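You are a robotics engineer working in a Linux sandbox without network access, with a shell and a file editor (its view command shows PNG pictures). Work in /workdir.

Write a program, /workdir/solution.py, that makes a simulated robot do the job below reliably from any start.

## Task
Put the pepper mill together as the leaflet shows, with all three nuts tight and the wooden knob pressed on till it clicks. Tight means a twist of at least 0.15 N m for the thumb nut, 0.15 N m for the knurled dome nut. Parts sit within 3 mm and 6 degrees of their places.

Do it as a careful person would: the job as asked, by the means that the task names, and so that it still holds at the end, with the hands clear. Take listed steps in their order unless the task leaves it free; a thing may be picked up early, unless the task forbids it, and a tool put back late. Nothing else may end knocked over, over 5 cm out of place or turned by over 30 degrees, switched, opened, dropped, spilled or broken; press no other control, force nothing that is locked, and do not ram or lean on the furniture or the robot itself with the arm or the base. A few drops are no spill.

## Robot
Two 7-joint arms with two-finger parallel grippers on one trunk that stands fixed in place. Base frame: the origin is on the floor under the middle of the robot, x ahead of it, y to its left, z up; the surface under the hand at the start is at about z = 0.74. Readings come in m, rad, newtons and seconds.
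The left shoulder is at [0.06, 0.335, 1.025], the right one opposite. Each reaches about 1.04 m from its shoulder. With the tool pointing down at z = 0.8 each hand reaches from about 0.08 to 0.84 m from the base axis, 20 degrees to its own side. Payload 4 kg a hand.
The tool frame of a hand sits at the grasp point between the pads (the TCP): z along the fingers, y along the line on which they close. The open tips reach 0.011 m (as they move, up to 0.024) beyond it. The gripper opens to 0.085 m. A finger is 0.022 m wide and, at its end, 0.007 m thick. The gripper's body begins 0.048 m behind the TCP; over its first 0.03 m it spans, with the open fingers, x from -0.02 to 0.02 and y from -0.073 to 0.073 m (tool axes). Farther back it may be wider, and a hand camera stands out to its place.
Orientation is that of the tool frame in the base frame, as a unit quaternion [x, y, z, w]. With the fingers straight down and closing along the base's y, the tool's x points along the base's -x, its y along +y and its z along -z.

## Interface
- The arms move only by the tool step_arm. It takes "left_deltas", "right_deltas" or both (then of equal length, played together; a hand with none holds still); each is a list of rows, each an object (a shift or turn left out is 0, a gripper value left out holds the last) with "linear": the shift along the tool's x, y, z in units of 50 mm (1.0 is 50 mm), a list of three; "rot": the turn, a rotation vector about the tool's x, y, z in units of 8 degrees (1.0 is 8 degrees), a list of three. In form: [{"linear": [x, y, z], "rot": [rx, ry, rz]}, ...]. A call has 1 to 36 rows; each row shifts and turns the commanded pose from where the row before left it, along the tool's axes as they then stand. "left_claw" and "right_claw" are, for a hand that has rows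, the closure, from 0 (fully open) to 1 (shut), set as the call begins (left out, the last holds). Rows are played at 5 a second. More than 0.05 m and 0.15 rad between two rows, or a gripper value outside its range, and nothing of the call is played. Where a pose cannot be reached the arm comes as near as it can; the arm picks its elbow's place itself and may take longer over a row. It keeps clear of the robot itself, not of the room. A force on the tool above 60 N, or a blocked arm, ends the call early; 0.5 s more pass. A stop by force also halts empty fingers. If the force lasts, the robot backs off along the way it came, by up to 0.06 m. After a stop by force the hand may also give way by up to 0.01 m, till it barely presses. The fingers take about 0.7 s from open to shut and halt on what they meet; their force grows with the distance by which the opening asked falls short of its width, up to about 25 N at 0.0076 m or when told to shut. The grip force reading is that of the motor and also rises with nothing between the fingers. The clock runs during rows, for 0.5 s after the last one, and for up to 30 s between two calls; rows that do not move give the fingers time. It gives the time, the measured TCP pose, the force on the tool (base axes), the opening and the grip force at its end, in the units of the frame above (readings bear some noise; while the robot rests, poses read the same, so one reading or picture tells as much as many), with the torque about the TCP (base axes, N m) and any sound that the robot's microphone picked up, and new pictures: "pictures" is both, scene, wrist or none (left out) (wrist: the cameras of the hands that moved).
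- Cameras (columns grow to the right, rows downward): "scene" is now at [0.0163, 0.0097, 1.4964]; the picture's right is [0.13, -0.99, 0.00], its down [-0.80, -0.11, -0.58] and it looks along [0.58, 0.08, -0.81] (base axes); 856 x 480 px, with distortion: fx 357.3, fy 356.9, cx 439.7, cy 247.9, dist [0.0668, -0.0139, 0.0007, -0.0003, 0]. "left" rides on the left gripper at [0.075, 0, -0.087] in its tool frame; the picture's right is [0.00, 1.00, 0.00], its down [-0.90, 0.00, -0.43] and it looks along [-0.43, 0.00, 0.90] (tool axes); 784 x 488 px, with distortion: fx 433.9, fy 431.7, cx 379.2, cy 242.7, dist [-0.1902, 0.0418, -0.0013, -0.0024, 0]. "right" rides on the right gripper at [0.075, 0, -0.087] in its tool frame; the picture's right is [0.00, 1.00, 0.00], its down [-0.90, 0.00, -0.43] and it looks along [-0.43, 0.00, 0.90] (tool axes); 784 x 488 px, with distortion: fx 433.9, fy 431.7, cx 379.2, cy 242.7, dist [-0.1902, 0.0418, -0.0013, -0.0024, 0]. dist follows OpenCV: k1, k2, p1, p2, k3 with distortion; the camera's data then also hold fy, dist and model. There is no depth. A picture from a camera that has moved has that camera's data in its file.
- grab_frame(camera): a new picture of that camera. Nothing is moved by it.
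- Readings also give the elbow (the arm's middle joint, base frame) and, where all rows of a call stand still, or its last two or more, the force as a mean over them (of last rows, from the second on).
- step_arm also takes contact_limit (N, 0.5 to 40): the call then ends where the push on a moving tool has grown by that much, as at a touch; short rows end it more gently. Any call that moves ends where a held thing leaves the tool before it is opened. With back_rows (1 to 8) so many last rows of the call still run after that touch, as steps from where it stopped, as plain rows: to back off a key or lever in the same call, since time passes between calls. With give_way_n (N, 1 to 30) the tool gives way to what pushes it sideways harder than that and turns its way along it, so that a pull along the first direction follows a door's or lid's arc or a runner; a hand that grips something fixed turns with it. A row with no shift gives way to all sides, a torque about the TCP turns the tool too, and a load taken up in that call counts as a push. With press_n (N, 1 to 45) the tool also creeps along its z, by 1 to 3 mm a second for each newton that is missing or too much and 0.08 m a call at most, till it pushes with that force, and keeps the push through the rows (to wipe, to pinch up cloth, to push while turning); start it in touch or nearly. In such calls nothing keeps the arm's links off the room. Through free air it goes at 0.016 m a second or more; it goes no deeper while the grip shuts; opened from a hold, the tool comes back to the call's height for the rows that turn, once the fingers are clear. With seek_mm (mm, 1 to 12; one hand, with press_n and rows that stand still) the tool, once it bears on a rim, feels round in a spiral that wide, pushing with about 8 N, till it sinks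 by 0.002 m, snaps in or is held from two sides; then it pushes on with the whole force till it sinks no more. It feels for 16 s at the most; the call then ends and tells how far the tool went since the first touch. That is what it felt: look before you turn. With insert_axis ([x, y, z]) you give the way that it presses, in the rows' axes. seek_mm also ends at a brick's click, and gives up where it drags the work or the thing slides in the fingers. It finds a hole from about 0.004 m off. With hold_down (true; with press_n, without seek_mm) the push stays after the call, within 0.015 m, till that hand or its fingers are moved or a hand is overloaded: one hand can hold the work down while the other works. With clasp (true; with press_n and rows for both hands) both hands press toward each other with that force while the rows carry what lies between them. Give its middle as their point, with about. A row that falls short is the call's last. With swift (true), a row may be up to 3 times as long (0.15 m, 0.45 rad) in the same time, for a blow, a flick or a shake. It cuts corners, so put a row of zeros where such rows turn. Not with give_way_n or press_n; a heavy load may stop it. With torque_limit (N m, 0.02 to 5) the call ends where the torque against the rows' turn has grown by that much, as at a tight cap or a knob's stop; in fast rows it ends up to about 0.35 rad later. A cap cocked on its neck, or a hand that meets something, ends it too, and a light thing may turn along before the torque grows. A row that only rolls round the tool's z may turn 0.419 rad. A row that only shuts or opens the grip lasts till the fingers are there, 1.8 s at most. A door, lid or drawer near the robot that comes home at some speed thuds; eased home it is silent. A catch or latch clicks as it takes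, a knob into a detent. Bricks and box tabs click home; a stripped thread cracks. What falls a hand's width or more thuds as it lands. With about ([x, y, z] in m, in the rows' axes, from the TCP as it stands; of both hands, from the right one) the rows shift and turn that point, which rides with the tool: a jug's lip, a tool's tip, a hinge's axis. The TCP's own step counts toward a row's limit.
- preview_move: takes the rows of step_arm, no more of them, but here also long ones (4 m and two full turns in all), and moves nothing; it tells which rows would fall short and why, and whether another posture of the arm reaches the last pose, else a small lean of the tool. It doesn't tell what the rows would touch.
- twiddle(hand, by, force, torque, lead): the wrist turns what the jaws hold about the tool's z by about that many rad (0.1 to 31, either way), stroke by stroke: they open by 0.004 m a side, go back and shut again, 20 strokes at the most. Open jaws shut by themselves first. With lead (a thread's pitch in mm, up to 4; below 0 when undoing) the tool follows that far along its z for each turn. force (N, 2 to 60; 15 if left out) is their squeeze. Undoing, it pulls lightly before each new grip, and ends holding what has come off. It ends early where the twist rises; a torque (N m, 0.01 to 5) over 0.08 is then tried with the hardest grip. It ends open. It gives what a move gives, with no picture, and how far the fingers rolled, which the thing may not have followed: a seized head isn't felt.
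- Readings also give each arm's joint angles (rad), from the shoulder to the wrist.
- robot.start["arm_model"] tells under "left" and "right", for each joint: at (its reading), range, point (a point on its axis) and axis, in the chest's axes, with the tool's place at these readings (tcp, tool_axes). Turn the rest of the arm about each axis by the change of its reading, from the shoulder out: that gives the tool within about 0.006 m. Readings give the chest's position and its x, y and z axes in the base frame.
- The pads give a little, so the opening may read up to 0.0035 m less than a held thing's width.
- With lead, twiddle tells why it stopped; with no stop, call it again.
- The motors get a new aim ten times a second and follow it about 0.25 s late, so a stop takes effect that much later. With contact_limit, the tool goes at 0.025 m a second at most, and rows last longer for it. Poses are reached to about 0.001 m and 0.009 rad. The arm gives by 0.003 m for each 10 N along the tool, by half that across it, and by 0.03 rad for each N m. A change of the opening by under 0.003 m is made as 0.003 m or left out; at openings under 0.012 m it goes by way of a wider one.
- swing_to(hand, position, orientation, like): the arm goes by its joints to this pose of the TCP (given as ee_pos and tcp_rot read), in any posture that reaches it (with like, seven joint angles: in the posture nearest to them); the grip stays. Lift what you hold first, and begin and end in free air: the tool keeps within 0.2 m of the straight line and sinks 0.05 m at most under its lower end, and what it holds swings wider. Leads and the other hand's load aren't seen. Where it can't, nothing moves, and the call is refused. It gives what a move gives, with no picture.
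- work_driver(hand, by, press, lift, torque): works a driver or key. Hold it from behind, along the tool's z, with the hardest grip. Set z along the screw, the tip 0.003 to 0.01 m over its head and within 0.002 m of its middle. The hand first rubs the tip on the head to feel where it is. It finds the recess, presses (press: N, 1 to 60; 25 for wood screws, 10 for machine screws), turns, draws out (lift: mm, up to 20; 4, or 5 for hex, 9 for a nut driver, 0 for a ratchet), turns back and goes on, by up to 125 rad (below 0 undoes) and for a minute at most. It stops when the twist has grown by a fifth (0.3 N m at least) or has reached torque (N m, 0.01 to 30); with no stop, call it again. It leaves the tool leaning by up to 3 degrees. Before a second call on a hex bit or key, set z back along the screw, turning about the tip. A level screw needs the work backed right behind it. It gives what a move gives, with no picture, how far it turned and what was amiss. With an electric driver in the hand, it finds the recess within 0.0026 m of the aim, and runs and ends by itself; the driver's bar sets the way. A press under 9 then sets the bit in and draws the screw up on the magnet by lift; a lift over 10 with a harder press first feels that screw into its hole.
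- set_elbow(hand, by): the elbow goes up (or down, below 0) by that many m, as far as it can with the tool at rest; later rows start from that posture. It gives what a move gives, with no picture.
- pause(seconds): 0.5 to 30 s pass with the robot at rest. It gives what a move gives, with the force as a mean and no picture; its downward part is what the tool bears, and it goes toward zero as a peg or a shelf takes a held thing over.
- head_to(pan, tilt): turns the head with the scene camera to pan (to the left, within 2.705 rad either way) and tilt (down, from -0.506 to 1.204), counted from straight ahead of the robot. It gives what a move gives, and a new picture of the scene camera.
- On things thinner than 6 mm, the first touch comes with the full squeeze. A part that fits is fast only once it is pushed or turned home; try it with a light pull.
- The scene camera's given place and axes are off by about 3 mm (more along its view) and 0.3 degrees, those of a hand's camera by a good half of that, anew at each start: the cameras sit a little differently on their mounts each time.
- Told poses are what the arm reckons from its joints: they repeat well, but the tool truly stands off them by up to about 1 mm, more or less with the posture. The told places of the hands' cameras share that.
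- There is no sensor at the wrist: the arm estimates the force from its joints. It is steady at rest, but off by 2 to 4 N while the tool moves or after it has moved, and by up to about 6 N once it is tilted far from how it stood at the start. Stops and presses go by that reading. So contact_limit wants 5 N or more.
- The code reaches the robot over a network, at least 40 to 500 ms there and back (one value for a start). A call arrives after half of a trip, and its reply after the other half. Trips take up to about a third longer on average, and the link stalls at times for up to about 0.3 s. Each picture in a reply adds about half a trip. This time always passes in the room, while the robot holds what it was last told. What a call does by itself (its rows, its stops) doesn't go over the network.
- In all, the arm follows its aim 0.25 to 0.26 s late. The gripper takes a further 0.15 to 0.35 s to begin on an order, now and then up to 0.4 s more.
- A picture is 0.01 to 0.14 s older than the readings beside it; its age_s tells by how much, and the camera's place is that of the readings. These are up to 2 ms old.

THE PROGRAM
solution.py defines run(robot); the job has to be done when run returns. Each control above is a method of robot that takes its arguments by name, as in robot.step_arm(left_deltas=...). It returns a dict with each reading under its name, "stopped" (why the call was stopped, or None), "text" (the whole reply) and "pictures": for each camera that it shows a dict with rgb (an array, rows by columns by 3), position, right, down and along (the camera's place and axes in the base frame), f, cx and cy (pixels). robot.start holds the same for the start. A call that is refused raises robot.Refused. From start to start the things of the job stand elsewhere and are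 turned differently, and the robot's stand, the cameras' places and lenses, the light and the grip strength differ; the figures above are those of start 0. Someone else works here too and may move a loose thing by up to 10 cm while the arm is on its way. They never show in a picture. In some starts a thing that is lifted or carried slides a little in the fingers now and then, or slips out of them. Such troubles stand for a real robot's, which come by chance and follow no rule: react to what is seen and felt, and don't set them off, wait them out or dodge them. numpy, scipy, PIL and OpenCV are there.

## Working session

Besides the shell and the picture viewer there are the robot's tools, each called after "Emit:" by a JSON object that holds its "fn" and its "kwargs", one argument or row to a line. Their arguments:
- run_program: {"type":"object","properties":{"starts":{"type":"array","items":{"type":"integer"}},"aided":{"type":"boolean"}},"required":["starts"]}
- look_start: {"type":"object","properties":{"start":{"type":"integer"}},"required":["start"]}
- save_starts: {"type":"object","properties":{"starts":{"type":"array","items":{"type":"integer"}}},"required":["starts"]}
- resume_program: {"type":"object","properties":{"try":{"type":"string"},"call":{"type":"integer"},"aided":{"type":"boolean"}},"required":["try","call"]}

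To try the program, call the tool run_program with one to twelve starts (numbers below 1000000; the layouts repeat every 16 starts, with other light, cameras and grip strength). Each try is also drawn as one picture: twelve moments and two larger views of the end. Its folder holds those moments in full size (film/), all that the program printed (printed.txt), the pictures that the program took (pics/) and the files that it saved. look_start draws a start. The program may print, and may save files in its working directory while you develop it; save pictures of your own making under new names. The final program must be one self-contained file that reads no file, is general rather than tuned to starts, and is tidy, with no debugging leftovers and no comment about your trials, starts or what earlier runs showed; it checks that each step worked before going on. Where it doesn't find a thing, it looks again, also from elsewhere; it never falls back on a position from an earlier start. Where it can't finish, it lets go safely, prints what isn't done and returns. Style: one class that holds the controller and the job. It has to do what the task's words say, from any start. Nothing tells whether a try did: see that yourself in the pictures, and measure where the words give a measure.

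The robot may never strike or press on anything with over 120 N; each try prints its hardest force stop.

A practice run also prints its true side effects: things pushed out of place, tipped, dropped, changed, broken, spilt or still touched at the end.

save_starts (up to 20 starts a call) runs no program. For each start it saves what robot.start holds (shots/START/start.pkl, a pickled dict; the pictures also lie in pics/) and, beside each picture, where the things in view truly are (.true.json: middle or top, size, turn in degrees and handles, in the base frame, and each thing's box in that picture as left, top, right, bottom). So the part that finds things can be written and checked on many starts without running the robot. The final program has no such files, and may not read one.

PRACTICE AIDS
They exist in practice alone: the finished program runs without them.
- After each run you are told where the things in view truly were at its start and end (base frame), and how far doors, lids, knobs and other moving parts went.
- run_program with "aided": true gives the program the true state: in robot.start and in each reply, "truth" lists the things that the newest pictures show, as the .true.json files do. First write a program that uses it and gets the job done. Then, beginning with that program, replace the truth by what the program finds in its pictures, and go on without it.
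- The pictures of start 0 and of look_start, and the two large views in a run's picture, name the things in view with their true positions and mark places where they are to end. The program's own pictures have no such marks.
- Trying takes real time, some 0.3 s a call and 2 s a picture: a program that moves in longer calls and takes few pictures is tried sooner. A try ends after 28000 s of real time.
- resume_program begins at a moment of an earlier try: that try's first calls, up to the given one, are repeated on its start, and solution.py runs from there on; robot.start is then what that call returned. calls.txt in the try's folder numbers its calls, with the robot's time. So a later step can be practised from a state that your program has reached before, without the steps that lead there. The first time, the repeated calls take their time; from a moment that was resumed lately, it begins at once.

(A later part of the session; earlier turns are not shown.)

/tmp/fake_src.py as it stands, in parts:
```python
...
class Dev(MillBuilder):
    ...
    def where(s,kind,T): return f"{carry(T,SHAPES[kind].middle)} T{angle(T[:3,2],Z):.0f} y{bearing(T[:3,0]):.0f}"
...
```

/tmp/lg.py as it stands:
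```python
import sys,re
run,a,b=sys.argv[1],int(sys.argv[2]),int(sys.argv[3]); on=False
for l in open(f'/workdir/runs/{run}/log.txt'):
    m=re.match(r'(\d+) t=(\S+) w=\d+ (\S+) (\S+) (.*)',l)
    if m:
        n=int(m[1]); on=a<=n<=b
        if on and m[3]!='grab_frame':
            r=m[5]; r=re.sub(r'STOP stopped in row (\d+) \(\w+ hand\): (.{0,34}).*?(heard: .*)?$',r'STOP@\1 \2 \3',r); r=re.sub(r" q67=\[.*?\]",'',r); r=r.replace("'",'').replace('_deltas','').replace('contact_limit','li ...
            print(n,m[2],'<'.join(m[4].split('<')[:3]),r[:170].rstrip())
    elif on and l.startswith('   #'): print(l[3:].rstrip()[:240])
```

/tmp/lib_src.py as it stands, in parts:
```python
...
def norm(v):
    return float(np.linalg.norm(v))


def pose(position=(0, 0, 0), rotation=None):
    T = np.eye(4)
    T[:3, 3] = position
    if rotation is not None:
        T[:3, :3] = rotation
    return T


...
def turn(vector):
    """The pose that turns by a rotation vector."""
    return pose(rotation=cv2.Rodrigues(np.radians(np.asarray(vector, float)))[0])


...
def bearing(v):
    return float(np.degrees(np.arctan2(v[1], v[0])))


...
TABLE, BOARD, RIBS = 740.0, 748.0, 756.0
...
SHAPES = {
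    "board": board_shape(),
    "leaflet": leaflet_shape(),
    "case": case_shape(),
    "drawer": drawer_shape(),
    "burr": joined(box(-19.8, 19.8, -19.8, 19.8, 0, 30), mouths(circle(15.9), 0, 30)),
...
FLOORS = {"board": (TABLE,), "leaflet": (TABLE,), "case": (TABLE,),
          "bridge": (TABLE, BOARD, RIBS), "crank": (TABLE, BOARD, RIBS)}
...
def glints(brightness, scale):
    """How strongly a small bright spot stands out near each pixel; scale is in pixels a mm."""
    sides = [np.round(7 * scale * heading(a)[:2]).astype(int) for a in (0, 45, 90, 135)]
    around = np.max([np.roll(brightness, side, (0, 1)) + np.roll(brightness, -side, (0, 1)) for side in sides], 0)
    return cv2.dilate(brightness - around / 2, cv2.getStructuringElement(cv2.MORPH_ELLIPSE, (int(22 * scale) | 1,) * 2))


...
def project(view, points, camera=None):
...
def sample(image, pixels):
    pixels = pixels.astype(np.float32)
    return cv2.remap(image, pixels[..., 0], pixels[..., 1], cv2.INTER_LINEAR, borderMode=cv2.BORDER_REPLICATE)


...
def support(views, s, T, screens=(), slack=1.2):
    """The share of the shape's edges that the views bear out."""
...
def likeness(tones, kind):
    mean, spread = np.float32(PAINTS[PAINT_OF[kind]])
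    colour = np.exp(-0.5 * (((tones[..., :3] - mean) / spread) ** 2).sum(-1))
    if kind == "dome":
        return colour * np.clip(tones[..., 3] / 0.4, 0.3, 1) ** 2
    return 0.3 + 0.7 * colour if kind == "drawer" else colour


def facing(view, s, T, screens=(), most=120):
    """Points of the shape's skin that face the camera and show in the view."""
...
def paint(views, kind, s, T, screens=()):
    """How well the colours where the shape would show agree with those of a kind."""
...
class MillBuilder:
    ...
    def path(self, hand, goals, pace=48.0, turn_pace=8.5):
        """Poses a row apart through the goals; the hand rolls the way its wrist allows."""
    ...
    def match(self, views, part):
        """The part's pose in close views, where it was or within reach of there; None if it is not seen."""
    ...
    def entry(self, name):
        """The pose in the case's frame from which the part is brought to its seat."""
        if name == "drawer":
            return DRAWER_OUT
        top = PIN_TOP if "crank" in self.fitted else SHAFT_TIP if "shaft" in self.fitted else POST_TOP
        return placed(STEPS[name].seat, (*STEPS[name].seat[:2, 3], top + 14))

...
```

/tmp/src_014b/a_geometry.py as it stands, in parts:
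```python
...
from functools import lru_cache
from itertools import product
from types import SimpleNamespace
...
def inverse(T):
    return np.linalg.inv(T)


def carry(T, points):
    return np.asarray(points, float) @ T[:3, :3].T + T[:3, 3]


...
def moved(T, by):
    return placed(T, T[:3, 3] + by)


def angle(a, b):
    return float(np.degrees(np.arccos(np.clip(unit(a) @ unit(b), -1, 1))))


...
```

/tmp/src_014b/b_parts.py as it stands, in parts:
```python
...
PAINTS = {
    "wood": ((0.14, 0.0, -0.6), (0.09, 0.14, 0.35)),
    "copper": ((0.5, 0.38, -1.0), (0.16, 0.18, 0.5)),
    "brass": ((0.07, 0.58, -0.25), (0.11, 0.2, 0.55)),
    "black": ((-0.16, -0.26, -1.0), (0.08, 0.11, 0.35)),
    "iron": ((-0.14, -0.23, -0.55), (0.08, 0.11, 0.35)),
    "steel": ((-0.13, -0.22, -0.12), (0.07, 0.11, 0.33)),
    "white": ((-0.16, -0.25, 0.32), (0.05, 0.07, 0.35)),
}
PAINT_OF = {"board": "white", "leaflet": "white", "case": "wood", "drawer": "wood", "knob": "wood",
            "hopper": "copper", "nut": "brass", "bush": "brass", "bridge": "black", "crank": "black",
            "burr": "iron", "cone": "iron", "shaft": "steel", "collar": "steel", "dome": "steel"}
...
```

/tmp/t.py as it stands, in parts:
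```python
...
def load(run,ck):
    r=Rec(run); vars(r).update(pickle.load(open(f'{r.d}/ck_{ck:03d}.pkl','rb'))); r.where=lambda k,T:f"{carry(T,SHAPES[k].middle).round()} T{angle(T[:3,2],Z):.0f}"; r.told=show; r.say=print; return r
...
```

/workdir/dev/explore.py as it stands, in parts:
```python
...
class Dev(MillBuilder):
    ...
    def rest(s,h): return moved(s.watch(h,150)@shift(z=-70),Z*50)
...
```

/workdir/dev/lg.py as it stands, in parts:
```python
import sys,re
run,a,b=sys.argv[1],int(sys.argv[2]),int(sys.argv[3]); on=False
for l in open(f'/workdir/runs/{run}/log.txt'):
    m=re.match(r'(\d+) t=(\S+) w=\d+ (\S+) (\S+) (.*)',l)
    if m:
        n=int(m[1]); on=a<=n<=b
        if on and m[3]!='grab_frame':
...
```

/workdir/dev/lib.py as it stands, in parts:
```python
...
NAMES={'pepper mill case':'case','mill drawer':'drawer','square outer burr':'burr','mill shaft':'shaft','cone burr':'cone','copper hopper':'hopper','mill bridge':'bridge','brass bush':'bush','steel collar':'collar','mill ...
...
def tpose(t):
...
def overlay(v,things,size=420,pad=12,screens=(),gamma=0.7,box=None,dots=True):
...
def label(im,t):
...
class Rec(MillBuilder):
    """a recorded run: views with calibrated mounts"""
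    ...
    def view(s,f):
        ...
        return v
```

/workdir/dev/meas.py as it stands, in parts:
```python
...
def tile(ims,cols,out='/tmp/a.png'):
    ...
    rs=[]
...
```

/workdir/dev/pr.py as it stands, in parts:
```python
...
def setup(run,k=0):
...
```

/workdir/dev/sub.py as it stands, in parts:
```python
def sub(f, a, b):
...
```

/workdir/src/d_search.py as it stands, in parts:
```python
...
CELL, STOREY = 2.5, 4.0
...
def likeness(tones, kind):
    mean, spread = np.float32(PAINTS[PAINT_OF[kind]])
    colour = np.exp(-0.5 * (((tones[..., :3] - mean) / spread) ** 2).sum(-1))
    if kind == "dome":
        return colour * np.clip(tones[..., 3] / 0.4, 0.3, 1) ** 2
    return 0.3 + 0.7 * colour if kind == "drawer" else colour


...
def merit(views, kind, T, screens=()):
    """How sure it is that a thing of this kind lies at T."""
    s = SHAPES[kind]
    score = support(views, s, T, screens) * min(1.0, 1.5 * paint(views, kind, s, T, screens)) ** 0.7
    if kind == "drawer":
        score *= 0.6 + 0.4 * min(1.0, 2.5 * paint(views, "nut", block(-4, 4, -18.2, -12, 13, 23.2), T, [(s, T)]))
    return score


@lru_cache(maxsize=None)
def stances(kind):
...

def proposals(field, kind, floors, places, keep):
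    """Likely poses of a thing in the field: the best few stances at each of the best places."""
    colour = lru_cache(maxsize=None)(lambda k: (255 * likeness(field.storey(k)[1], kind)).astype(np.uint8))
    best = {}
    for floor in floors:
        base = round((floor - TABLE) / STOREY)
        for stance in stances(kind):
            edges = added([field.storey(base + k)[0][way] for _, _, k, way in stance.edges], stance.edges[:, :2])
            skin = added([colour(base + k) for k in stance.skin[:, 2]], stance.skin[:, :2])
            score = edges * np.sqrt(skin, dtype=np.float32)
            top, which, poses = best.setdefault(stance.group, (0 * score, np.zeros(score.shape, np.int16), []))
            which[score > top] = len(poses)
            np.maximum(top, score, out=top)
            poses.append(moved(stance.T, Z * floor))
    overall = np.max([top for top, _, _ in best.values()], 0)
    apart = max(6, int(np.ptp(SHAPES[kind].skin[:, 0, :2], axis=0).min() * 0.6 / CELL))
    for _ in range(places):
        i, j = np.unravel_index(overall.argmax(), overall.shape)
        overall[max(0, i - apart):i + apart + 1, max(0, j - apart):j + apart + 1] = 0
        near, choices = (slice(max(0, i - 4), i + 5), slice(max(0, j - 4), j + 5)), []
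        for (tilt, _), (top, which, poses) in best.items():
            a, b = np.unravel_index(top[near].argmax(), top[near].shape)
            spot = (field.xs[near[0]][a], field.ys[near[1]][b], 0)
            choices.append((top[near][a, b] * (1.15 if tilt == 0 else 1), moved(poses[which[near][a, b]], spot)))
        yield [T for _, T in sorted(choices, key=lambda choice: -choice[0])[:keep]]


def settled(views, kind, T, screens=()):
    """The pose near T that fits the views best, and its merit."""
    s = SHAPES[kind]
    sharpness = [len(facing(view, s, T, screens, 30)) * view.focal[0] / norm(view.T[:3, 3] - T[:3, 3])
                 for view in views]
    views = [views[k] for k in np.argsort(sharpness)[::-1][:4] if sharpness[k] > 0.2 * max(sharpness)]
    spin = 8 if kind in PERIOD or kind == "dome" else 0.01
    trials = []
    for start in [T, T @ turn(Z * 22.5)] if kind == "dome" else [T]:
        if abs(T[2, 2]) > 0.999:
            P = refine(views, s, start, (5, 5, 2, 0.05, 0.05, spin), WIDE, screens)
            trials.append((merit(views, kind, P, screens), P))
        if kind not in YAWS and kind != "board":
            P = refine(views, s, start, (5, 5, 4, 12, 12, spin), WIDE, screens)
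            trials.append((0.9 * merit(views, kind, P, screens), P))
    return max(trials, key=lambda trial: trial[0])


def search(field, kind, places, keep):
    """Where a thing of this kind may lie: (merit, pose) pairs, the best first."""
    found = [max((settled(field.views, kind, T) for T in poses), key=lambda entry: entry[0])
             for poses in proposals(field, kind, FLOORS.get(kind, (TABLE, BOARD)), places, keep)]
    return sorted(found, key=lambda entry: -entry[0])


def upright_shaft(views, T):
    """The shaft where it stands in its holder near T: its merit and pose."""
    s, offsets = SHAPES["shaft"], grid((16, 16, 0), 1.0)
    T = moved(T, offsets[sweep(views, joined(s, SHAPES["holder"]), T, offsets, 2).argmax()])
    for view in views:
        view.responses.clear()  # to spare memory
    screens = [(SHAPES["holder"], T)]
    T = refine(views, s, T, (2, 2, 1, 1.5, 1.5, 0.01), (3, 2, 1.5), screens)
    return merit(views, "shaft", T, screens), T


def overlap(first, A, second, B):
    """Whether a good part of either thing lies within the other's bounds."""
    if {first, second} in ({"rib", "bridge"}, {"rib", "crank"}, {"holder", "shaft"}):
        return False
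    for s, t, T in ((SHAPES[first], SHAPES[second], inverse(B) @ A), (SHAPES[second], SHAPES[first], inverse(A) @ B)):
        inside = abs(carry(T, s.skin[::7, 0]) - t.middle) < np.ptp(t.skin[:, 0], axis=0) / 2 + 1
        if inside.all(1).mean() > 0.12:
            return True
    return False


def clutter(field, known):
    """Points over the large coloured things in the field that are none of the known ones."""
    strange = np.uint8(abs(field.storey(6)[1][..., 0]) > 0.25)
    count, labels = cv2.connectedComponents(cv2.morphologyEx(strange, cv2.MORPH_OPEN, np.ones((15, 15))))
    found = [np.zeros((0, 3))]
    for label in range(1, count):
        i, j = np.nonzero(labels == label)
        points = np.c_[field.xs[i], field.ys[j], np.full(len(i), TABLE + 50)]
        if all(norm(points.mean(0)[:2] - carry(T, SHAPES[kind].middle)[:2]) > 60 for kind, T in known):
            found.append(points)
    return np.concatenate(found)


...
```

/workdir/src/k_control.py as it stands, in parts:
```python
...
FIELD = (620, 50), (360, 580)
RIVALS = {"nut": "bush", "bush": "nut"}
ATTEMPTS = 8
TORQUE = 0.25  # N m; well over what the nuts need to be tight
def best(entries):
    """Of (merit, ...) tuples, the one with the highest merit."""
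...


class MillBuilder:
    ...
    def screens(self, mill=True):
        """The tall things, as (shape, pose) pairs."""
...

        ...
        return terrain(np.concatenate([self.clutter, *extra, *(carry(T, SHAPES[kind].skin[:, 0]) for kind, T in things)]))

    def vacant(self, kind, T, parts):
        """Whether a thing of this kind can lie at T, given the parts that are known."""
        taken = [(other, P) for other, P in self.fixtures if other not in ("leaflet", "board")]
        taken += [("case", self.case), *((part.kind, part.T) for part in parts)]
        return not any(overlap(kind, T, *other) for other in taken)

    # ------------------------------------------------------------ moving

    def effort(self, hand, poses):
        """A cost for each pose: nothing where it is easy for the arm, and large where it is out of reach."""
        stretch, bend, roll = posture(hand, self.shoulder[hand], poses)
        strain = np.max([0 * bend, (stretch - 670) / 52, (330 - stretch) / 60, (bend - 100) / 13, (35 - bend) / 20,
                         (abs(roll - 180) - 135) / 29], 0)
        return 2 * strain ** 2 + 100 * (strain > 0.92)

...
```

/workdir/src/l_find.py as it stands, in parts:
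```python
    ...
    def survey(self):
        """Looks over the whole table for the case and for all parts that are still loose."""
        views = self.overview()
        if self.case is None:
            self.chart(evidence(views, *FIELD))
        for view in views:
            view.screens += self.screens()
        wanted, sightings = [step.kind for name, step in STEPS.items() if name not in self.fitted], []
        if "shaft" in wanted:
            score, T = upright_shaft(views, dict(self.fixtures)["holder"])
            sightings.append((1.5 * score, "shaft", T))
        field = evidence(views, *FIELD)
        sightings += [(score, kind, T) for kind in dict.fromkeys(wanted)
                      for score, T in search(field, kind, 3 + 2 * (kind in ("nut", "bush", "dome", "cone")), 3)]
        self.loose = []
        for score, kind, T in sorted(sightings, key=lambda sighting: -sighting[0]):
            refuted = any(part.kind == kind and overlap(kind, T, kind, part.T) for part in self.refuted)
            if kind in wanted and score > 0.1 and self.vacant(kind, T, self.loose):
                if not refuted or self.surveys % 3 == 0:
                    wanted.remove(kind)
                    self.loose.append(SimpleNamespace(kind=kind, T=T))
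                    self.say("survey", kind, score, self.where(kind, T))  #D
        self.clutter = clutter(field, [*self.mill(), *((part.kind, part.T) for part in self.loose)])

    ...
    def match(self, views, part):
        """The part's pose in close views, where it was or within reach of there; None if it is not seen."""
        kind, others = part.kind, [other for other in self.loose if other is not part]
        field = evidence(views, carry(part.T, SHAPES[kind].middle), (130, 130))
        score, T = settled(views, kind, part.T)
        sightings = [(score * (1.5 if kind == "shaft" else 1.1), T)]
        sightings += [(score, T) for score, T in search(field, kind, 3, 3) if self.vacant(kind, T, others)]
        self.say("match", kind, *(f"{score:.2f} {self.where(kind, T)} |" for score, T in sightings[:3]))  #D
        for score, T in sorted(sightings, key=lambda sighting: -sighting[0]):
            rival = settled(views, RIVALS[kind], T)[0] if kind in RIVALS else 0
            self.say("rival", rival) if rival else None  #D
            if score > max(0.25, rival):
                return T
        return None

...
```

```bash
cd /workdir; python3 dev/lg.py 014_start15 165 389 | grep "^#" | grep -v "survey [bnchkd][ruoanl]" | cut -c1-200; echo; python3 dev/lg.py 014_start7 574 899 | grep "^#" | grep -v "survey [bnchk]" | cut -c1-200
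```

```text
# gauge shaft case 0.69 d[0.2 0.2 0.8] -0.0 | shaft 0.65 [-0.4 -0.2 50.8] lean[-0.1  0. ] y-0.5
# CHECKPOINT cone burr 165 cpu 146
# match cone 0.01 [ 535.9 -440.   749.6] T97 y169 | 0.06 [ 616.5 -388.2  763. ] T50 y-12 |
# match cone 0.14 [ 536.9 -442.   748.4] T96 y167 | 0.12 [ 555.2 -439.7  752.1] T89 y178 |
# match cone 0.16 [ 716.  -254.4  752.6] T82 y83 | 0.23 [ 710.8 -243.9  763.6] T43 y-96 |
# match cone 0.26 [ 715.2 -254.9  755.4] T69 y86 | 0.21 [ 709.3 -247.4  772.2] T24 y-115 |
# match cone 0.18 [ 714.3 -254.   759.7] T64 y86 |
# match cone 0.25 [ 715.  -255.7  756.7] T69 y86 | 0.26 [ 708.8 -254.7  767.5] T68 y-93 |
# match cone 0.23 [ 713.  -253.9  756. ] T69 y87 | 0.18 [ 712.9 -240.7  763.3] T24 y-101 |
# match cone 0.25 [ 714.7 -255.   755.1] T70 y87 | 0.20 [ 709.2 -247.1  772.8] T25 y-101 |
# TROUBLE cone burr the cone was not found
# CHECKPOINT trouble 238 cpu 266
# TROUBLE cone burr the cone was not found
# CHECKPOINT trouble 278 cpu 368
# match cone 0.18 [ 714.1 -251.   753.8] T78 y87 | 0.21 [ 711.2 -246.1  762.7] T48 y-96 |
# match cone 0.19 [ 714.7 -252.5  757.6] T88 y86 | 0.20 [ 713.8 -248.5  757.3] T70 y-81 |
# TROUBLE cone burr the cone was not found
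# CHECKPOINT trouble 328 cpu 469
# match cone 0.26 [715.1 205.8 759.2] T0 y0 | 0.23 [715.1 205.8 759.2] T0 y-0 | 0.15 [714.2 209.3 763.5] T1 y0 |
# plan cone left 1.47 [715.1 205.8 791. ] lean 0 yaw 30 grip [ 0.  0. 51.] goal [600.4  71.7 855.8] lean 0 yaw -85
# sight cone [-0.  -0.  -1.5] 0.75 0.42 0.71
# sight cone [-0.4 -0.1  1. ] 0.71 0.79
# gripped cone 16.70 [ 1.1 -0.  50.2] [-0.  0. 51.]
# watch right [240 -30  62] 0.40 [0.6 0.6]
# gauge cone burr case 0.73 d[-0.5 -0.   0.4] -0.0 | shaft 0.60 [ 0.  -0.  50.5] lean[ 0.  -0.2] y-0.5 | HELD 0.81 [ -0.    1.5 167.8] lean[ 0.2 -1.1] y0.5 d[ 1.3 -0.   3.2]
# gauge cone burr case 0.73 d[ 0.2 -0.1  0.5] 0.0 | shaft 0.55 [ 0.   0.  50.2] lean[0.2 0.1] y-0.5 | HELD 0.79 [ -0.1  -0.4 165.2] lean[0.  0.4] y0.1 d[-0.5 -0.4  0.4]
# ledge cone burr 158.80 try 0 [ -0.6  -0.3 152. ] [ 0.2 -0.4]
# ledge cone burr 147.40 try 0 [  0.6  -0.6 141.2] [ 0.2 -0.3]
# ledge cone burr 139.50 try 0 [ -0.5  -0.2 133.6] [ 0.2 -0.3]
# gauge cone burr case 0.72 d[-0.  -0.1  0.1] 0.0 | shaft 0.54 [-0.   0.  50.2] lean[-0.2 -0.3] y-0.5 | HELD 0.70 [-1.2  0.2 94.1] lean[-0.1  0.8] y-0.4 d[ 0.  -0.2  0.3]
# ledge cone burr 88.00 try 0 [-0.5 -0.3 82.4] [0. 0.]
# gauge cone burr case 0.74 d[-0.1  0.1  0.4] -0.0 | cone burr 0.66 [-1.1  0.1 63.4] lean[-0.2  0.4] y0.1
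# CHECKPOINT hopper 389 cpu 530

# gauge crank case 0.71 d[-0.2 -0.2  0. ] 0.1 | crank 0.63 [  1.    0.  141.1] lean[0.6 4.1] y1.5
# CHECKPOINT dome nut 574 cpu 307
# match dome 0.49 [ 537.9 -368.7  750.7] T177 y179 | 0.50 [ 538.  -369.3  750.6] T180 y179 | 0.19 [ 545.9 -369.2  751.6] T94 y85 |
# plan dome None 20.00
# plan dome None 20.00
# plan dome right 5.13 [ 538.1 -358.3  774.9] lean 45 yaw 89 grip [-11.1   0.  -14.8] goal [ 412.1 -261.   766. ] lean 45 yaw 120
# sight dome [-0.  0. -0.] 0.52 0.55 0.46
# sight dome [-0.4  0.4 -0.8] 0.56 0.73
# gripped dome 23.20 [-4.1 -0.  18.9] [-2.6  0.  18.3]
# match dome 0.23 [ 400.8 -240.6  753.5] T92 y2 | 0.23 [ 400.3 -240.1  751. ] T91 y-137 | 0.20 [ 400.  -238.3  752.8] T79 y142 |
# match dome 0.24 [ 401.5 -241.4  753.4] T97 y-38 | 0.18 [ 400.  -245.5  752. ] T71 y-145 | 0.10 [ 512.4 -362.   759.9] T89 y-123 |
# survey dome 0.15 [ 860.6 -493.4  756. ] T65 y-84
# match dome 0.02 [ 861.6 -493.7  756.2] T58 y-62 | 0.02 [ 970.6 -380.6  762.4] T21 y65 | 0.02 [ 955.6 -371.6  759.4] T35 y27 |
# match dome 0.03 [ 858.8 -492.1  753.9] T68 y-81 | 0.04 [ 961.4 -582.5  761.4] T76 y11 | 0.02 [ 974.1 -377.6  751.8] T96 y-92 |
# survey dome 0.13 [ 752.5 -113.2  750.7] T58 y37
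# match dome 0.06 [ 753.3 -114.   751.2] T54 y34 | 0.12 [ 758.4 -108.1  752.1] T56 y37 | 0.09 [759.8 -34.6 751.7] T65 y-1 |
# match dome 0.11 [ 751.  -109.2  753.6] T52 y58 | 0.14 [ 745.9 -127.   759.5] T102 y-60 | 0.12 [ 746.8 -117.3  759.4] T105 y-58 |
# TROUBLE dome nut the dome was not found
# CHECKPOINT trouble 659 cpu 370
# survey dome 0.21 [ 857.8 -475.2  763.9] T96 y-103
# match dome 0.03 [ 854.  -474.5  766.4] T95 y-55 | 0.02 [ 968.2 -374.4  753.2] T75 y16 | 0.02 [ 969.3 -373.6  751.8] T76 y13 |
# match dome 0.04 [ 855.7 -475.3  764.7] T96 y-107 | 0.02 [ 970.6 -388.3  751.4] T72 y29 | 0.01 [ 975.3 -356.1  752.2] T93 y-24 |
# survey dome 0.11 [757.5 132.5 761.7] T102 y5
# match dome 0.12 [758.6 134.7 762.3] T107 y-59 | 0.24 [767.5  85.7 750.8] T70 y153 | 0.22 [773.3 117.  749.3] T7 y-1 |
# match dome 0.22 [758.6 132.6 763.5] T111 y-55 | 0.15 [765.1  89.3 750.2] T15 y1 | 0.14 [757.1  94.6 758.5] T111 y3 |
# TROUBLE dome nut the dome was not found
# CHECKPOINT trouble 723 cpu 417
# survey dome 0.16 [ 749.8 -104.7  761.7] T113 y-44
# match dome 0.11 [ 748.  -103.3  763.8] T120 y-64 | 0.09 [762.4 -14.3 747.1] T106 y-2 |
# match dome 0.24 [ 750.4 -105.3  762. ] T117 y-44 | 0.19 [ 751.  -109.3  755.7] T111 y-53 | 0.11 [747.9 -48.7 756.1] T68 y-0 |
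# TROUBLE dome nut the dome was not found
# CHECKPOINT trouble 773 cpu 451
# survey dome 0.13 [755.6  40.2 753.6] T105 y-62
# match dome 0.13 [756.   40.4 754.3] T111 y-69 | 0.24 [769.6  67.9 749.9] T0 y-2 | 0.21 [765.2 123.2 756.1] T69 y46 |
# match dome 0.17 [753.4  39.9 756.7] T110 y-73 | 0.17 [755.6  87.3 756.2] T109 y-52 | 0.11 [751.5 -30.5 753.4] T104 y2 |
# TROUBLE dome nut the dome was not found
# CHECKPOINT trouble 824 cpu 487
# survey dome 0.20 [ 399.  -245.1  750.1] T98 y29
# match dome 0.21 [ 397.2 -247.1  747. ] T93 y-53 | 0.34 [ 403.  -246.6  751.7] T88 y-37 | 0.10 [ 485.1 -353.3  750.7] T91 y4 |
# plan dome right 3.75 [ 406.6 -253.1  769.4] lean 43 yaw 121 grip [17.4  0.  17.4] goal [587.8  -1.  905.3] lean 45 yaw -58
# sight dome [-0.1  0.2  0.5] 0.24 0.46 0.61
# sight dome [-0.3 -0.   0.1] 0.63 0.60
# gripped dome 23.20 [-0.4 -0.  24.4] [ 0.   0.  24.7]
# watch left [240   0  62] 0.43 [0.5 0.5]
# gauge dome nut case 0.69 d[ 0.2  1.1 -0. ] 0.3 | shaft 0.85 [ 0. -0. 50.] lean[0.4 1.3] y0.3 | crank 0.66 [  1.3   0.2 141.2] lean[0.5 4.1] y1.3 | HELD 0.57 [ -1.9  -1.5 180.4] lean[ 0.3 -1.4] y0.1 
# gauge dome nut case 0.73 d[-0.1 -0.2 -0.2] -0.1 | shaft 0.85 [-0.  0. 50.] lean[0.4 1.1] y0.3 | crank 0.70 [  1.3   0.3 141.2] lean[0.7 3.9] y1.3 | HELD 0.65 [  3.   -1.  165.2] lean[ 0.3 -1. ] y0.0
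# ledge dome nut 158.80 try 0 [  1.4  -1.3 155.3] [ 2.  -0.7]
# gauge dome nut case 0.71 d[-0.1 -0.1  0.2] 0.0 | crank 0.65 [  1.7  -0.3 141.2] lean[0.8 4.1] y1.5 | dome nut 0.51 [  0.9  -0.  155.4] lean[0.4 0.1] y-0.1
# gauge dome nut case 0.74 d[-1.7  0.4  0.1] 0.0 | crank 0.63 [  1.2  -0.4 141.1] lean[0.2 4. ] y1.6 | dome nut 0.56 [  0.7  -0.2 155.5] lean[-0.   1.1] y0.0
# pin 5.90 [-2.8  1.2  4.3]
# gauge dome nut case 0.72 d[0.  0.  0.2] 0.0 | crank 0.55 [ -0.8  -0.6 139.9] lean[0.  0.7] y1.1 | dome nut 0.55 [ -0.7  -0.4 155.7] lean[0.3 1.3] y0.2
# gauge dome nut case 0.64 d[-0.6 -0.9 -0.1] -0.2 | crank 0.54 [ -0.8  -0.  140. ] lean[0.2 0.2] y0.2 | dome nut 0.40 [  0.4   2.  148.3] lean[-0.3 -0.2] y-0.1
# CHECKPOINT knob 899 cpu 529
```

```bash
cd /workdir; cat > /tmp/tn.py <<'EOF'
from lib import *
import os
out=[]
for d in sorted(glob.glob('/workdir/runs/01[24]_start*'))[int(sys.argv[1])::2]:
    run=os.path.basename(d); r=Rec(run); seen={}
    ns=[(int(l.split()[0]),'overview' in l) for l in open(r.d+'/log.txt') if 'grab_frame' in l and ('overview' in l or 'study' in l)]
    ns=[n for n,o in ns if o][:12]+[n for n,o in ns if not o][:40]
    for n in ns:
        v=r.view(n)
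        for t in v.truth or []:
            k=NAMES.get(t['name'])
            if k not in('cone','burr','dome','collar') or t.get('tilt',0)>5: continue
            T=tpose(t); s=SHAPES[k]
            if T[2,3]>750: continue
            p=facing(v,s,T)
            if len(p)<40: continue
            u=support([v],s,T)
            if u<0.35: continue
            out.append((run,n,k,T[2,3]<744,norm(v.T[:3,3]-T[:3,3]),u,sample(v.tone,project(v,p)[None]/2)[0]))
pickle.dump(out,open(f'/tmp/tn{sys.argv[1]}.pkl','wb'))
EOF
export OMP_NUM_THREADS=1 OPENBLAS_NUM_THREADS=1; (dev/py /tmp/tn.py 0 &  dev/py /tmp/tn.py 1; wait); cat > /tmp/tn2.py <<'EOF'
from lib import *
o=pickle.load(open('/tmp/tn0.pkl','rb'))+pickle.load(open('/tmp/tn1.pkl','rb'))
for k in('cone','burr','dome','collar'):
  for wood in(0,1):
    e=[x for x in o if x[2]==k and x[3]==wood]
    if not e: continue
    t=np.concatenate([x[-1] for x in e]); print(k,'wood' if wood else 'board',len(e),'median',np.median(t,0),'p16',np.percentile(t,16,0),'p84',np.percentile(t,84,0))
    runs=sorted({x[0] for x in e}); print('    paint',*[f"{r[9:]}:{np.mean([likeness(x[-1],k).mean() for x in e if x[0]==r]):.2f}" for r in runs])
EOF
dev/py /tmp/tn2.py
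```

```text
Traceback (most recent call last):
  File "/tmp/tn.py", line 9, in <module>
    v=r.view(n)
  File "/workdir/dev/lib.py", line 44, in view
    if not isinstance(f,str): f=[x for x in s.files if int(x[-8:-5])==f and x[-5]!='s'][0]
                                ~~~~~~~~~~~~~~~~~~~~~~~~~~~~~~~~~~~~~~~~~~~~~~~~~~~~~~~^^^
IndexError: list index out of range
Traceback (most recent call last):
  File "/tmp/tn2.py", line 2, in <module>
    o=pickle.load(open('/tmp/tn0.pkl','rb'))+pickle.load(open('/tmp/tn1.pkl','rb'))
                  ~~~~^^^^^^^^^^^^^^^^^^^^^
FileNotFoundError: [Errno 2] No such file or directory: '/tmp/tn0.pkl'
```

```bash
cd /workdir; sed -i 's/        v=r.view(n)/        try: v=r.view(n)\n        except IndexError: continue/' /tmp/tn.py; export OMP_NUM_THREADS=1 OPENBLAS_NUM_THREADS=1; dev/py /tmp/tn.py 0; dev/py /tmp/tn2.py; for d in runs/01[24]_*; do echo -n "$(basename $d):$(ls $d | grep -c '^v0') "; done
```

```text
cone board 52 median [-0.17 -0.24 -0.54  0.18] p16 [-0.18 -0.27 -0.79  0.07] p84 [-0.14 -0.21 -0.37  0.31]
    paint 0:0.42 8:0.78 11:0.75 13:0.54 2:0.67 4:0.72 6:0.68
cone wood 46 median [-0.02 -0.06 -0.76  0.19] p16 [-0.14 -0.24 -0.96  0.07] p84 [ 0.01 -0.   -0.53  0.38]
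    paint 1:0.37 14:0.17 1:0.44 15:0.23 3:0.22 9:0.30
burr board 71 median [-0.16 -0.25 -0.66  0.23] p16 [-0.19 -0.29 -1.39  0.11] p84 [-0.11 -0.19 -0.19  0.44]
    paint 0:0.25 12:0.48 14:0.38 10:0.41 13:0.52 15:0.45 3:0.42 6:0.47
burr wood 28 median [-0.04 -0.09 -0.8   0.23] p16 [-0.16 -0.26 -1.56  0.11] p84 [ 0.01 -0.01 -0.44  0.35]
    paint 5:0.22 8:0.25 11:0.29 2:0.27 5:0.22
dome board 18 median [-0.17 -0.25 -0.1   0.57] p16 [-0.19 -0.29 -0.27  0.41] p84 [-0.14 -0.23  0.17  0.69]
    paint 10:0.55 11:0.59 2:0.66 4:0.29 7:0.54
dome wood 73 median [-0.12 -0.2  -0.32  0.53] p16 [-0.18 -0.27 -0.61  0.27] p84 [-0.01 -0.02 -0.02  0.69]
    paint 0:0.25 1:0.23 14:0.47 5:0.42 8:0.52 1:0.39 13:0.41 3:0.51 5:0.47 6:0.32
collar board 158 median [-0.17 -0.26 -0.08  0.19] p16 [-0.2  -0.29 -0.33  0.05] p84 [-0.16 -0.24  0.19  0.45]
    paint 0:0.38 1:0.45 12:0.75 14:0.59 5:0.71 8:0.72 1:0.38 10:0.44 11:0.69 13:0.38 15:0.63 2:0.70 3:0.75 4:0.44 5:0.70 6:0.69 7:0.48 9:0.73
012_start0:47 012_start1:42 012_start12:49 012_start14:45 012_start5:42 012_start8:48 014_start1:43 014_start10:43 014_start11:43 014_start13:45 014_start15:47 014_start2:43 014_start3:60 014_start4:43 014_start5:45 014_start6:47 014_start7:43 014_start9:43 
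```

```bash
cd /workdir; cat > /tmp/e.py <<'EOF'
from sub import sub
sub('b_parts.py','''    "white": ((-0.16, -0.25, 0.32), (0.05, 0.07, 0.35)),
''','''    "white": ((-0.16, -0.25, 0.32), (0.05, 0.07, 0.35)),
    "mirrored table": ((-0.02, -0.04, -0.72), (0.05, 0.08, 0.3)),
''')
sub('d_search.py','''    mean, spread = np.float32(PAINTS[PAINT_OF[kind]])
    colour = np.exp(-0.5 * (((tones[..., :3] - mean) / spread) ** 2).sum(-1))
    if kind == "dome":
''','''    """How well each tone suits a kind of thing; bare metal may also mirror the table, and the dome glints."""
    def near(name):
        mean, spread = np.float32(PAINTS[name])
        return np.exp(-0.5 * (((tones[..., :3] - mean) / spread) ** 2).sum(-1))

    colour = near(PAINT_OF[kind])
    if PAINT_OF[kind] in ("iron", "steel"):
        colour = np.maximum(colour, 0.6 * near("mirrored table"))
    if kind == "dome":
''')
EOF
dev/py /tmp/e.py; grep "grab_frame" runs/014_start7/log.txt | awk '$1>574 && $1<612 {print $1,$5}' | cut -c1-50 | tr '\n' ' '; cat > /tmp/dm.py <<'EOF'
from lib import *
r=Rec('014_start7'); ims=[]; s=SHAPES['dome']
ns=[int(l.split()[0]) for l in open(r.d+'/log.txt') if 'grab_frame' in l and 'study' in l]
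for n in [n for n in ns if 574<n<612]+[n for n in ns if n>824][:2]:
    v=r.view(n); t=[t for t in v.truth if t['name']=='knurled dome nut'][0]; c=np.array(t['centre'])*1000
    q=project(v,c); k=26*v.focal[0]/norm(v.T[:3,3]-c); ims.append(label(overlay(v,[(s,pose(c))],250,box=(*(q-k),*(q+k)),dots=False,gamma=1),f"{n} T{t['tilt']}"))
    print(n,c,t['tilt'],t['yaw'],sample(v.tone,q[None,None]/2)[0,0])
tile(ims,4)
EOF
dev/py /tmp/dm.py
```

```text
577 study<inspect<find<fetch<assemble<persist 579 study<inspect<find<fetch<assemble<persist 581 take<relay<fetch<assemble<persist<build 584 take<relay<fetch<assemble<persist<build 594 study<inspect<find<fetch<assemble<persist 596 study<inspect<find<fetch<assemble<persist 598 study<inspect<find<fetch<assemble<persist 600 study<inspect<find<fetch<assemble<persist 603 overview<survey<find<fetch<assemble<persist 604 overview<survey<find<fetch<assemble<persist 606 overview<survey<find<fetch<assemble<persist 607 overview<survey<find<fetch<assemble<persist 609 overview<survey<find<fetch<assemble<persist 610 overview<survey<find<fetch<assemble<persist 577 [ 539. -368.  757.] 0 21.0 [-0.16 -0.24 -0.07  0.55]
579 [ 539. -368.  757.] 0 21.0 [-0.17 -0.27 -0.24  0.85]
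594 [ 404. -245.  752.] 90 31.0 [-0.18 -0.27 -0.16  0.38]
596 [ 404. -245.  752.] 90 31.0 [-0.16 -0.26 -0.16  0.68]
598 [ 404. -245.  752.] 90 31.0 [-0.16 -0.26 -0.19  0.35]
600 [ 404. -245.  752.] 90 31.0 [-0.16 -0.26 -0.24  0.21]
849 [ 404. -245.  752.] 90 31.0 [-0.17 -0.25 -0.2   0.71]
851 [ 404. -245.  752.] 90 31.0 [-0.17 -0.27  0.03  0.41]
```

View /tmp/a.png

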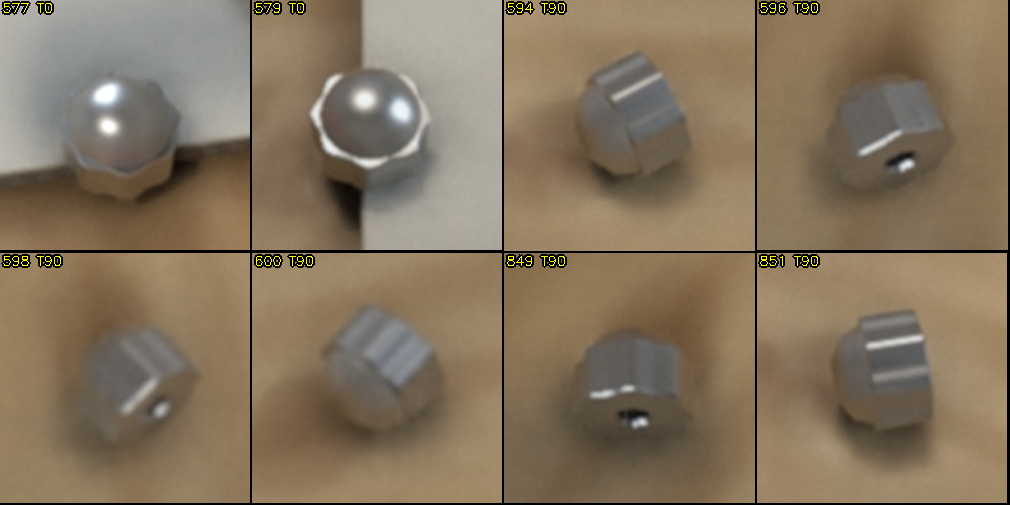

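```bash
cd /workdir; cat > /tmp/e.py <<'EOF'
from sub import sub
sub('a_geometry.py','from itertools import product','from itertools import islice, product')
sub('d_search.py','''def proposals(field, kind, floors, places, keep):
    """Likely poses of a thing in the field: the best few stances at each of the best places."""
''','''def proposals(field, kind, keep):
    """Likely poses of a thing in the field, place by place; every other place is the best for it to stand upright."""
''')
sub('d_search.py','''    for floor in floors:
        base =''','''    for floor in FLOORS.get(kind, (TABLE, BOARD)):
        base =''')
s=open('/workdir/src/d_search.py').read()
a=s.index('    overall = np.max([top for top'); b=s.index('def settled(')
s=s[:a]+'''    rankings = np.array([np.max([top for (tilt, _), (top, _, _) in best.items() if tilt <= most], 0)
                         for most in (0, 180)])
    reach = max(6, int(np.ptp(SHAPES[kind].skin[:, 0, :2], axis=0).min() * 0.6 / CELL))
    for ranking, favour in list(zip(rankings, (2.0, 1.15))) * 12:
        i, j = np.unravel_index(ranking.argmax(), ranking.shape)
        rankings[:, max(0, i - reach):i + reach + 1, max(0, j - reach):j + reach + 1] = 0
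        near, choices = (slice(max(0, i - 4), i + 5), slice(max(0, j - 4), j + 5)), []
        for (tilt, _), (top, which, poses) in best.items():
            a, b = np.unravel_index(top[near].argmax(), top[near].shape)
            spot = (field.xs[near[0]][a], field.ys[near[1]][b], 0)
            choices.append((top[near][a, b] * (1 if tilt else favour), moved(poses[which[near][a, b]], spot)))
        yield [T for _, T in sorted(choices, key=lambda choice: -choice[0])[:keep]]


'''+s[b:]
a=s.index('def search('); b=s.index('def upright_shaft(')
s=s[:a]+'''def search(field, kind, places, keep, taken=()):
    """Where a thing of this kind may lie, apart from the (kind, pose) pairs that are taken.

    Returns (merit, pose) pairs, the best first.
    """
    likely = (poses for poses in proposals(field, kind, keep) if vacant(kind, poses[0], taken, 0.3))
    found = [max((settled(field.views, kind, T) for T in poses), key=lambda entry: entry[0])
             for poses in islice(likely, places)]
    return sorted((entry for entry in found if vacant(kind, entry[1], taken)), key=lambda entry: -entry[0])


'''+s[b:]
a=s.index('def overlap('); b=s.index('def clutter(')
s=s[:a]+'''def overlap(first, A, second, B):
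    """The greater share of either thing that lies within the other's bounds."""
    if {first, second} in ({"rib", "bridge"}, {"rib", "crank"}, {"holder", "shaft"}):
        return 0.0
    ways = ((SHAPES[first], SHAPES[second], inverse(B) @ A), (SHAPES[second], SHAPES[first], inverse(A) @ B))
    return max((abs(carry(T, s.skin[::7, 0]) - t.middle) < np.ptp(t.skin[:, 0], axis=0) / 2 + 1).all(1).mean()
               for s, t, T in ways)


def vacant(kind, T, taken, share=0.12):
    """Whether a thing of this kind can lie at T beside the (kind, pose) pairs that are taken."""
    return all(overlap(kind, T, *other) <= share for other in taken)


'''+s[b:]
open('/workdir/src/d_search.py','w').write(s)
sub('d_search.py','''    return score


@lru''','''    return score * (0.75 if kind == "dome" and T[2, 2] < -0.9 else 1)  # it seldom balances on its cap


@lru''')
s=open('/workdir/src/k_control.py').read()
a=s.index('    def vacant('); b=s.index('    # ------------------------------------------------------------ moving')
s=s[:a]+'''    def taken(self, parts):
        """What no loose thing can share its place with, as (kind, pose) pairs."""
        firm = [(kind, T) for kind, T in self.fixtures if kind in ("holder", "rib")]
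        return [*firm, ("case", self.case), *((part.kind, part.T) for part in parts)]

'''+s[b:]
open('/workdir/src/k_control.py','w').write(s)
sub('l_find.py','''        sightings += [(score, kind, T) for kind in dict.fromkeys(wanted)
                      for score, T in search(field, kind, 3 + 2 * (kind in ("nut", "bush", "dome", "cone")), 3)]
        self.loose = []
''','''        for kind in sorted(dict.fromkeys(wanted), key=lambda kind: kind in FAINT):
            sure = [(other, T) for score, other, T in sightings if score > 0.5 and other != RIVALS.get(kind)]
            places = 6 if kind in FAINT or kind in RIVALS else 3
            sightings += [(score, kind, T) for score, T in search(field, kind, places, 3, self.taken([]) + sure)]
        self.loose = []
''')
sub('l_find.py','''            refuted = any(part.kind == kind and overlap(kind, T, kind, part.T) for part in self.refuted)
            if kind in wanted and score > 0.1 and self.vacant(kind, T, self.loose):
''','''            refuted = not vacant(kind, T, [(kind, part.T) for part in self.refuted if part.kind == kind])
            if kind in wanted and score > 0.1 and vacant(kind, T, self.taken(self.loose)):
''')
sub('l_find.py','''        sightings += [(score, T) for score, T in search(field, kind, 3, 3) if self.vacant(kind, T, others)]
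''','''        sightings += search(field, kind, 3, 3, self.taken(others))
''')
sub('k_control.py','''RIVALS = {"nut": "bush", "bush": "nut"}
''','''RIVALS = {"nut": "bush", "bush": "nut"}  # parts that look alike
FAINT = ("cone", "dome")  # parts that are looked for last, as other things may pass for them
''')
EOF
dev/py /tmp/e.py; cat > dev/sv.py <<'EOF'
"""sv.py runs...: the whole survey on recorded views against the truth; run:k = k-th survey"""
from pr import *
for spec in sys.argv[1:]:
    run,_,k=spec.partition(':'); t0=time.process_time(); r,views,truth=setup(run,int(k or 0)); said=[]
    for v in views: v.screens=v.screens[:2]
    r.overview=lambda:views; r.where=lambda k,T:T; r.say=lambda *a:said.append(a); r.refuted=[]; r.surveys=1
    if not k: r.case=None
    r.survey(); out=[]
    for _,kind,m,T in [a for a in said if a[0]=='survey']:
        e,t=min([(norm(carry(T,SHAPES[kind].middle)-np.array(t['centre'])*1000),t) for t in truth if NAMES[t['name']]==kind] or [(999,{})],key=lambda x:x[0])
        bad=e>6 or abs(angle(T[:3,2],Z)-t.get('tilt',0))>25
        if bad or m<0.45: out.append(f"{'!!' if bad else ''}{kind} {m:.2f} e{e:.0f} T{angle(T[:3,2],Z):.0f}/{t.get('tilt')}")
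    print(spec,len(r.loose),f'{time.process_time()-t0:.0f}s',' | '.join(out),flush=True)
EOF
export OMP_NUM_THREADS=1 OPENBLAS_NUM_THREADS=1; (timeout 570 dev/py sv.py 014_start13 014_start15 014_start7 014_start7:1 014_start3 014_start3:1 014_start1 014_start2 014_start4 014_start5 > /tmp/s1.txt 2>&1 &  timeout 570 dev/py sv.py 014_start6 014_start9 014_start10 014_start11 012_start0 012_start12 012_start14 012_start8 014_start15:1 014_start13:1 > /tmp/s2.txt 2>&1; wait); cat /tmp/s1.txt /tmp/s2.txt
```

```text
014_start13 13 98s dome 0.39 e2 T0/0
014_start15 13 100s !!dome 0.27 e6 T54/28
014_start7 13 91s burr 0.35 e1 T13/14 | dome 0.31 e1 T0/0
014_start7:1 4 27s dome 0.31 e1 T0/0
014_start3 13 84s burr 0.45 e1 T0/0 | dome 0.43 e2 T11/0
014_start3:1 13 60s dome 0.44 e2 T0/0
014_start6 13 92s hopper 0.43 e2 T0/0 | drawer 0.37 e2 T4/7 | dome 0.35 e3 T0/0
014_start9 13 95s burr 0.41 e1 T16/16 | !!dome 0.34 e6 T87/24 | !!drawer 0.33 e10 T0/8
014_start10 13 87s collar 0.44 e2 T0/0 | drawer 0.41 e2 T6/5 | hopper 0.30 e1 T0/0
014_start11 13 89s dome 0.32 e1 T0/0
012_start0 13 81s burr 0.35 e1 T0/0 | dome 0.33 e1 T0/0
012_start12 13 66s !!crank 0.64 e6 T0/0 | !!dome 0.25 e8 T35/35
```

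```bash
cd /workdir; cat > dev/mt.py <<'EOF'
"""mt.py run,kind,n1,n2[,tilt]...: match on recorded close views, starting near the true place"""
from lib import *
for spec in sys.argv[1:]:
    run,kind,a,b,*rest=spec.split(','); r=Rec(run); cks=sorted(glob.glob(r.d+'/ck_*.pkl')); vars(r).update(pickle.load(open([c for c in cks[1:] if int(c[-7:-4])<=int(a)][-1],'rb')))
    views=[r.view(int(n)) for n in (a,b)]
    for v in views: v.screens+=r.screens()
    ts=[t for v in views for t in v.truth if NAMES.get(t['name'])==kind]; t=min(ts,key=lambda t:norm(project(views[0],np.array(t['centre'])*1000)-views[0].centre)); c=np.array(t['centre'])*1000
    T=pose(c+(3,-2,0))@turn(Y*float(rest[0] if rest else 0))@pose(-SHAPES[kind].middle)
    r.loose=[p for p in r.loose if p.kind!=kind]; r.where=lambda k,T:f"e{norm(carry(T,SHAPES[k].middle)-c):.0f} T{angle(T[:3,2],Z):.0f} b{bearing(T[:3,2]):.0f}"; r.say=lambda *a:print(spec,'true tilt',t['tilt'],*a)
    P=r.match(views,SimpleNamespace(kind=kind,T=T)); print('   ->',None if P is None else r.where(kind,P))
EOF
grep "grab_frame" runs/014_start15/log.txt | grep study | awk '$1>328 && $1<389 {print $1}' | tr '\n' ' ';  grep "grab_frame" runs/014_start3/log.txt | grep study | awk '$1<80 {print $1}' | tr '\n' ' '; python3 dev/lg.py 014_start3 18 60 | grep "match\|TROU\|plan\|sight"| cut -c1-200; dev/py mt.py 014_start7,dome,577,579,180 014_start7,dome,594,596,90 014_start7,dome,598,600,90 014_start7,dome,849,851,90
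```

```text
354 356 22 24 31 33 35 37 # match drawer 0.58 [525.6 377.2 763.9] T0 y-167 | 0.53 [525.6 377.2 763.9] T0 y-167 | 0.18 [537.5 326.6 763.8] T0 y13 |
# plan drawer left 0.09 [492.7 411.7 788.6] lean 0 yaw -167 grip [24.   3.2 41.6] goal [356.   36.5 791.8] lean 0 yaw -102
# sight drawer [0.2 0.4 0.9] 0.69 0.74 0.00
# TROUBLE drawer the drawer is no longer where it was
# match drawer 0.04 [529.6 381.5 769.4] T5 y-167 | 0.07 [486.2 392.6 762.6] T1 y-74 | 0.07 [564.2 405.4 767.1] T0 y16 |
# match drawer 0.05 [529.  382.9 765.3] T1 y-165 | 0.07 [485.3 390.  763. ] T6 y-74 |
014_start7,dome,577,579,180 true tilt 0 match dome 0.21 e4 T177 b1 | 0.50 e2 T0 b-165 | 0.23 e9 T94 b1 |
   -> e2 T0 b-165
014_start7,dome,594,596,90 true tilt 90 match dome 0.15 e3 T89 b6 | 0.18 e1 T24 b-10 | 0.11 e139 T95 b-89 |
   -> None
014_start7,dome,598,600,90 true tilt 90 match dome 0.12 e6 T87 b-0 | 0.15 e3 T0 b154 | 0.11 e160 T86 b-91 |
   -> None
014_start7,dome,849,851,90 true tilt 90 match dome 0.10 e5 T90 b-3 | 0.20 e7 T88 b119 | 0.10 e139 T91 b-92 |
   -> None
```

```bash
cd /workdir; cat > /tmp/dm2.py <<'EOF'
from lib import *
r=Rec('014_start7'); s=SHAPES['dome']; ims=[]
for ns in ((594,596),(598,600),(849,851)):
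    views=[r.view(n) for n in ns]; c=np.array([404,-245,752.]); res=[]
    for yaw in range(0,360,30):
        m,T=settled(views,'dome',pose(c)@turn(Z*yaw)@turn(Y*90)@pose(-s.middle)); res.append((m,T))
    print(ns,*[f"{m:.2f}/{bearing(T[:3,2]):.0f}" for m,T in res]); m,T=best(res); print('  best',m,support(views,s,T),paint(views,'dome',s,T),paint(views,'collar',s,T),angle(T[:3,2],Z),carry(T,s.middle)-c)
    for v in views: ims.append(overlay(v,[(s,T)],300))
tile(ims,3)
EOF
dev/py /tmp/dm2.py; dev/py mt.py 014_start15,cone,354,356 014_start3,drawer,31,33 014_start3,drawer,35,37
```

```text
(594, 596) 0.14/1 0.16/28 0.13/64 0.09/87 0.16/116 0.13/156 0.14/-177 0.18/-152 0.16/-125 0.16/-97 0.30/-60 0.18/-42
  best 0.29588257057216044 0.40218978717796344 0.4998404085636139 0.5945500135421753 89.01863125087193 [-0.43 -1.18 -1.22]
(598, 600) 0.12/2 0.16/38 0.17/48 0.09/100 0.18/121 0.13/157 0.11/-175 0.16/-150 0.14/-124 0.16/-78 0.22/-61 0.13/-37
  best 0.2181974722834264 0.38577271775357463 0.3433453440666199 0.6509019732475281 87.12022111278912 [-0.94 -0.52 -0.17]
(849, 851) 0.15/-7 0.18/28 0.13/49 0.13/87 0.15/121 0.15/158 0.17/-166 0.19/-152 0.13/-130 0.16/-90 0.30/-59 0.19/-40
  best 0.2983539389095928 0.3924371345480474 0.5238679647445679 0.5902202129364014 87.89883015581407 [-0.96 -1.57 -0.29]
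014_start15,cone,354,356 true tilt 0 match cone 0.47 e2 T0 b169 | 0.44 e2 T0 b129 | 0.19 e11 T5 b106 |
   -> e2 T0 b169
014_start3,drawer,31,33 true tilt 0 match drawer 0.09 e4 T0 b52 | 0.69 e1 T0 b112 | 0.09 e89 T0 b114 |
   -> e1 T0 b112
014_start3,drawer,35,37 true tilt 0 match drawer 0.11 e6 T0 b75 | 0.64 e1 T0 b-177 | 0.06 e74 T0 b155 |
   -> e1 T0 b-177
```

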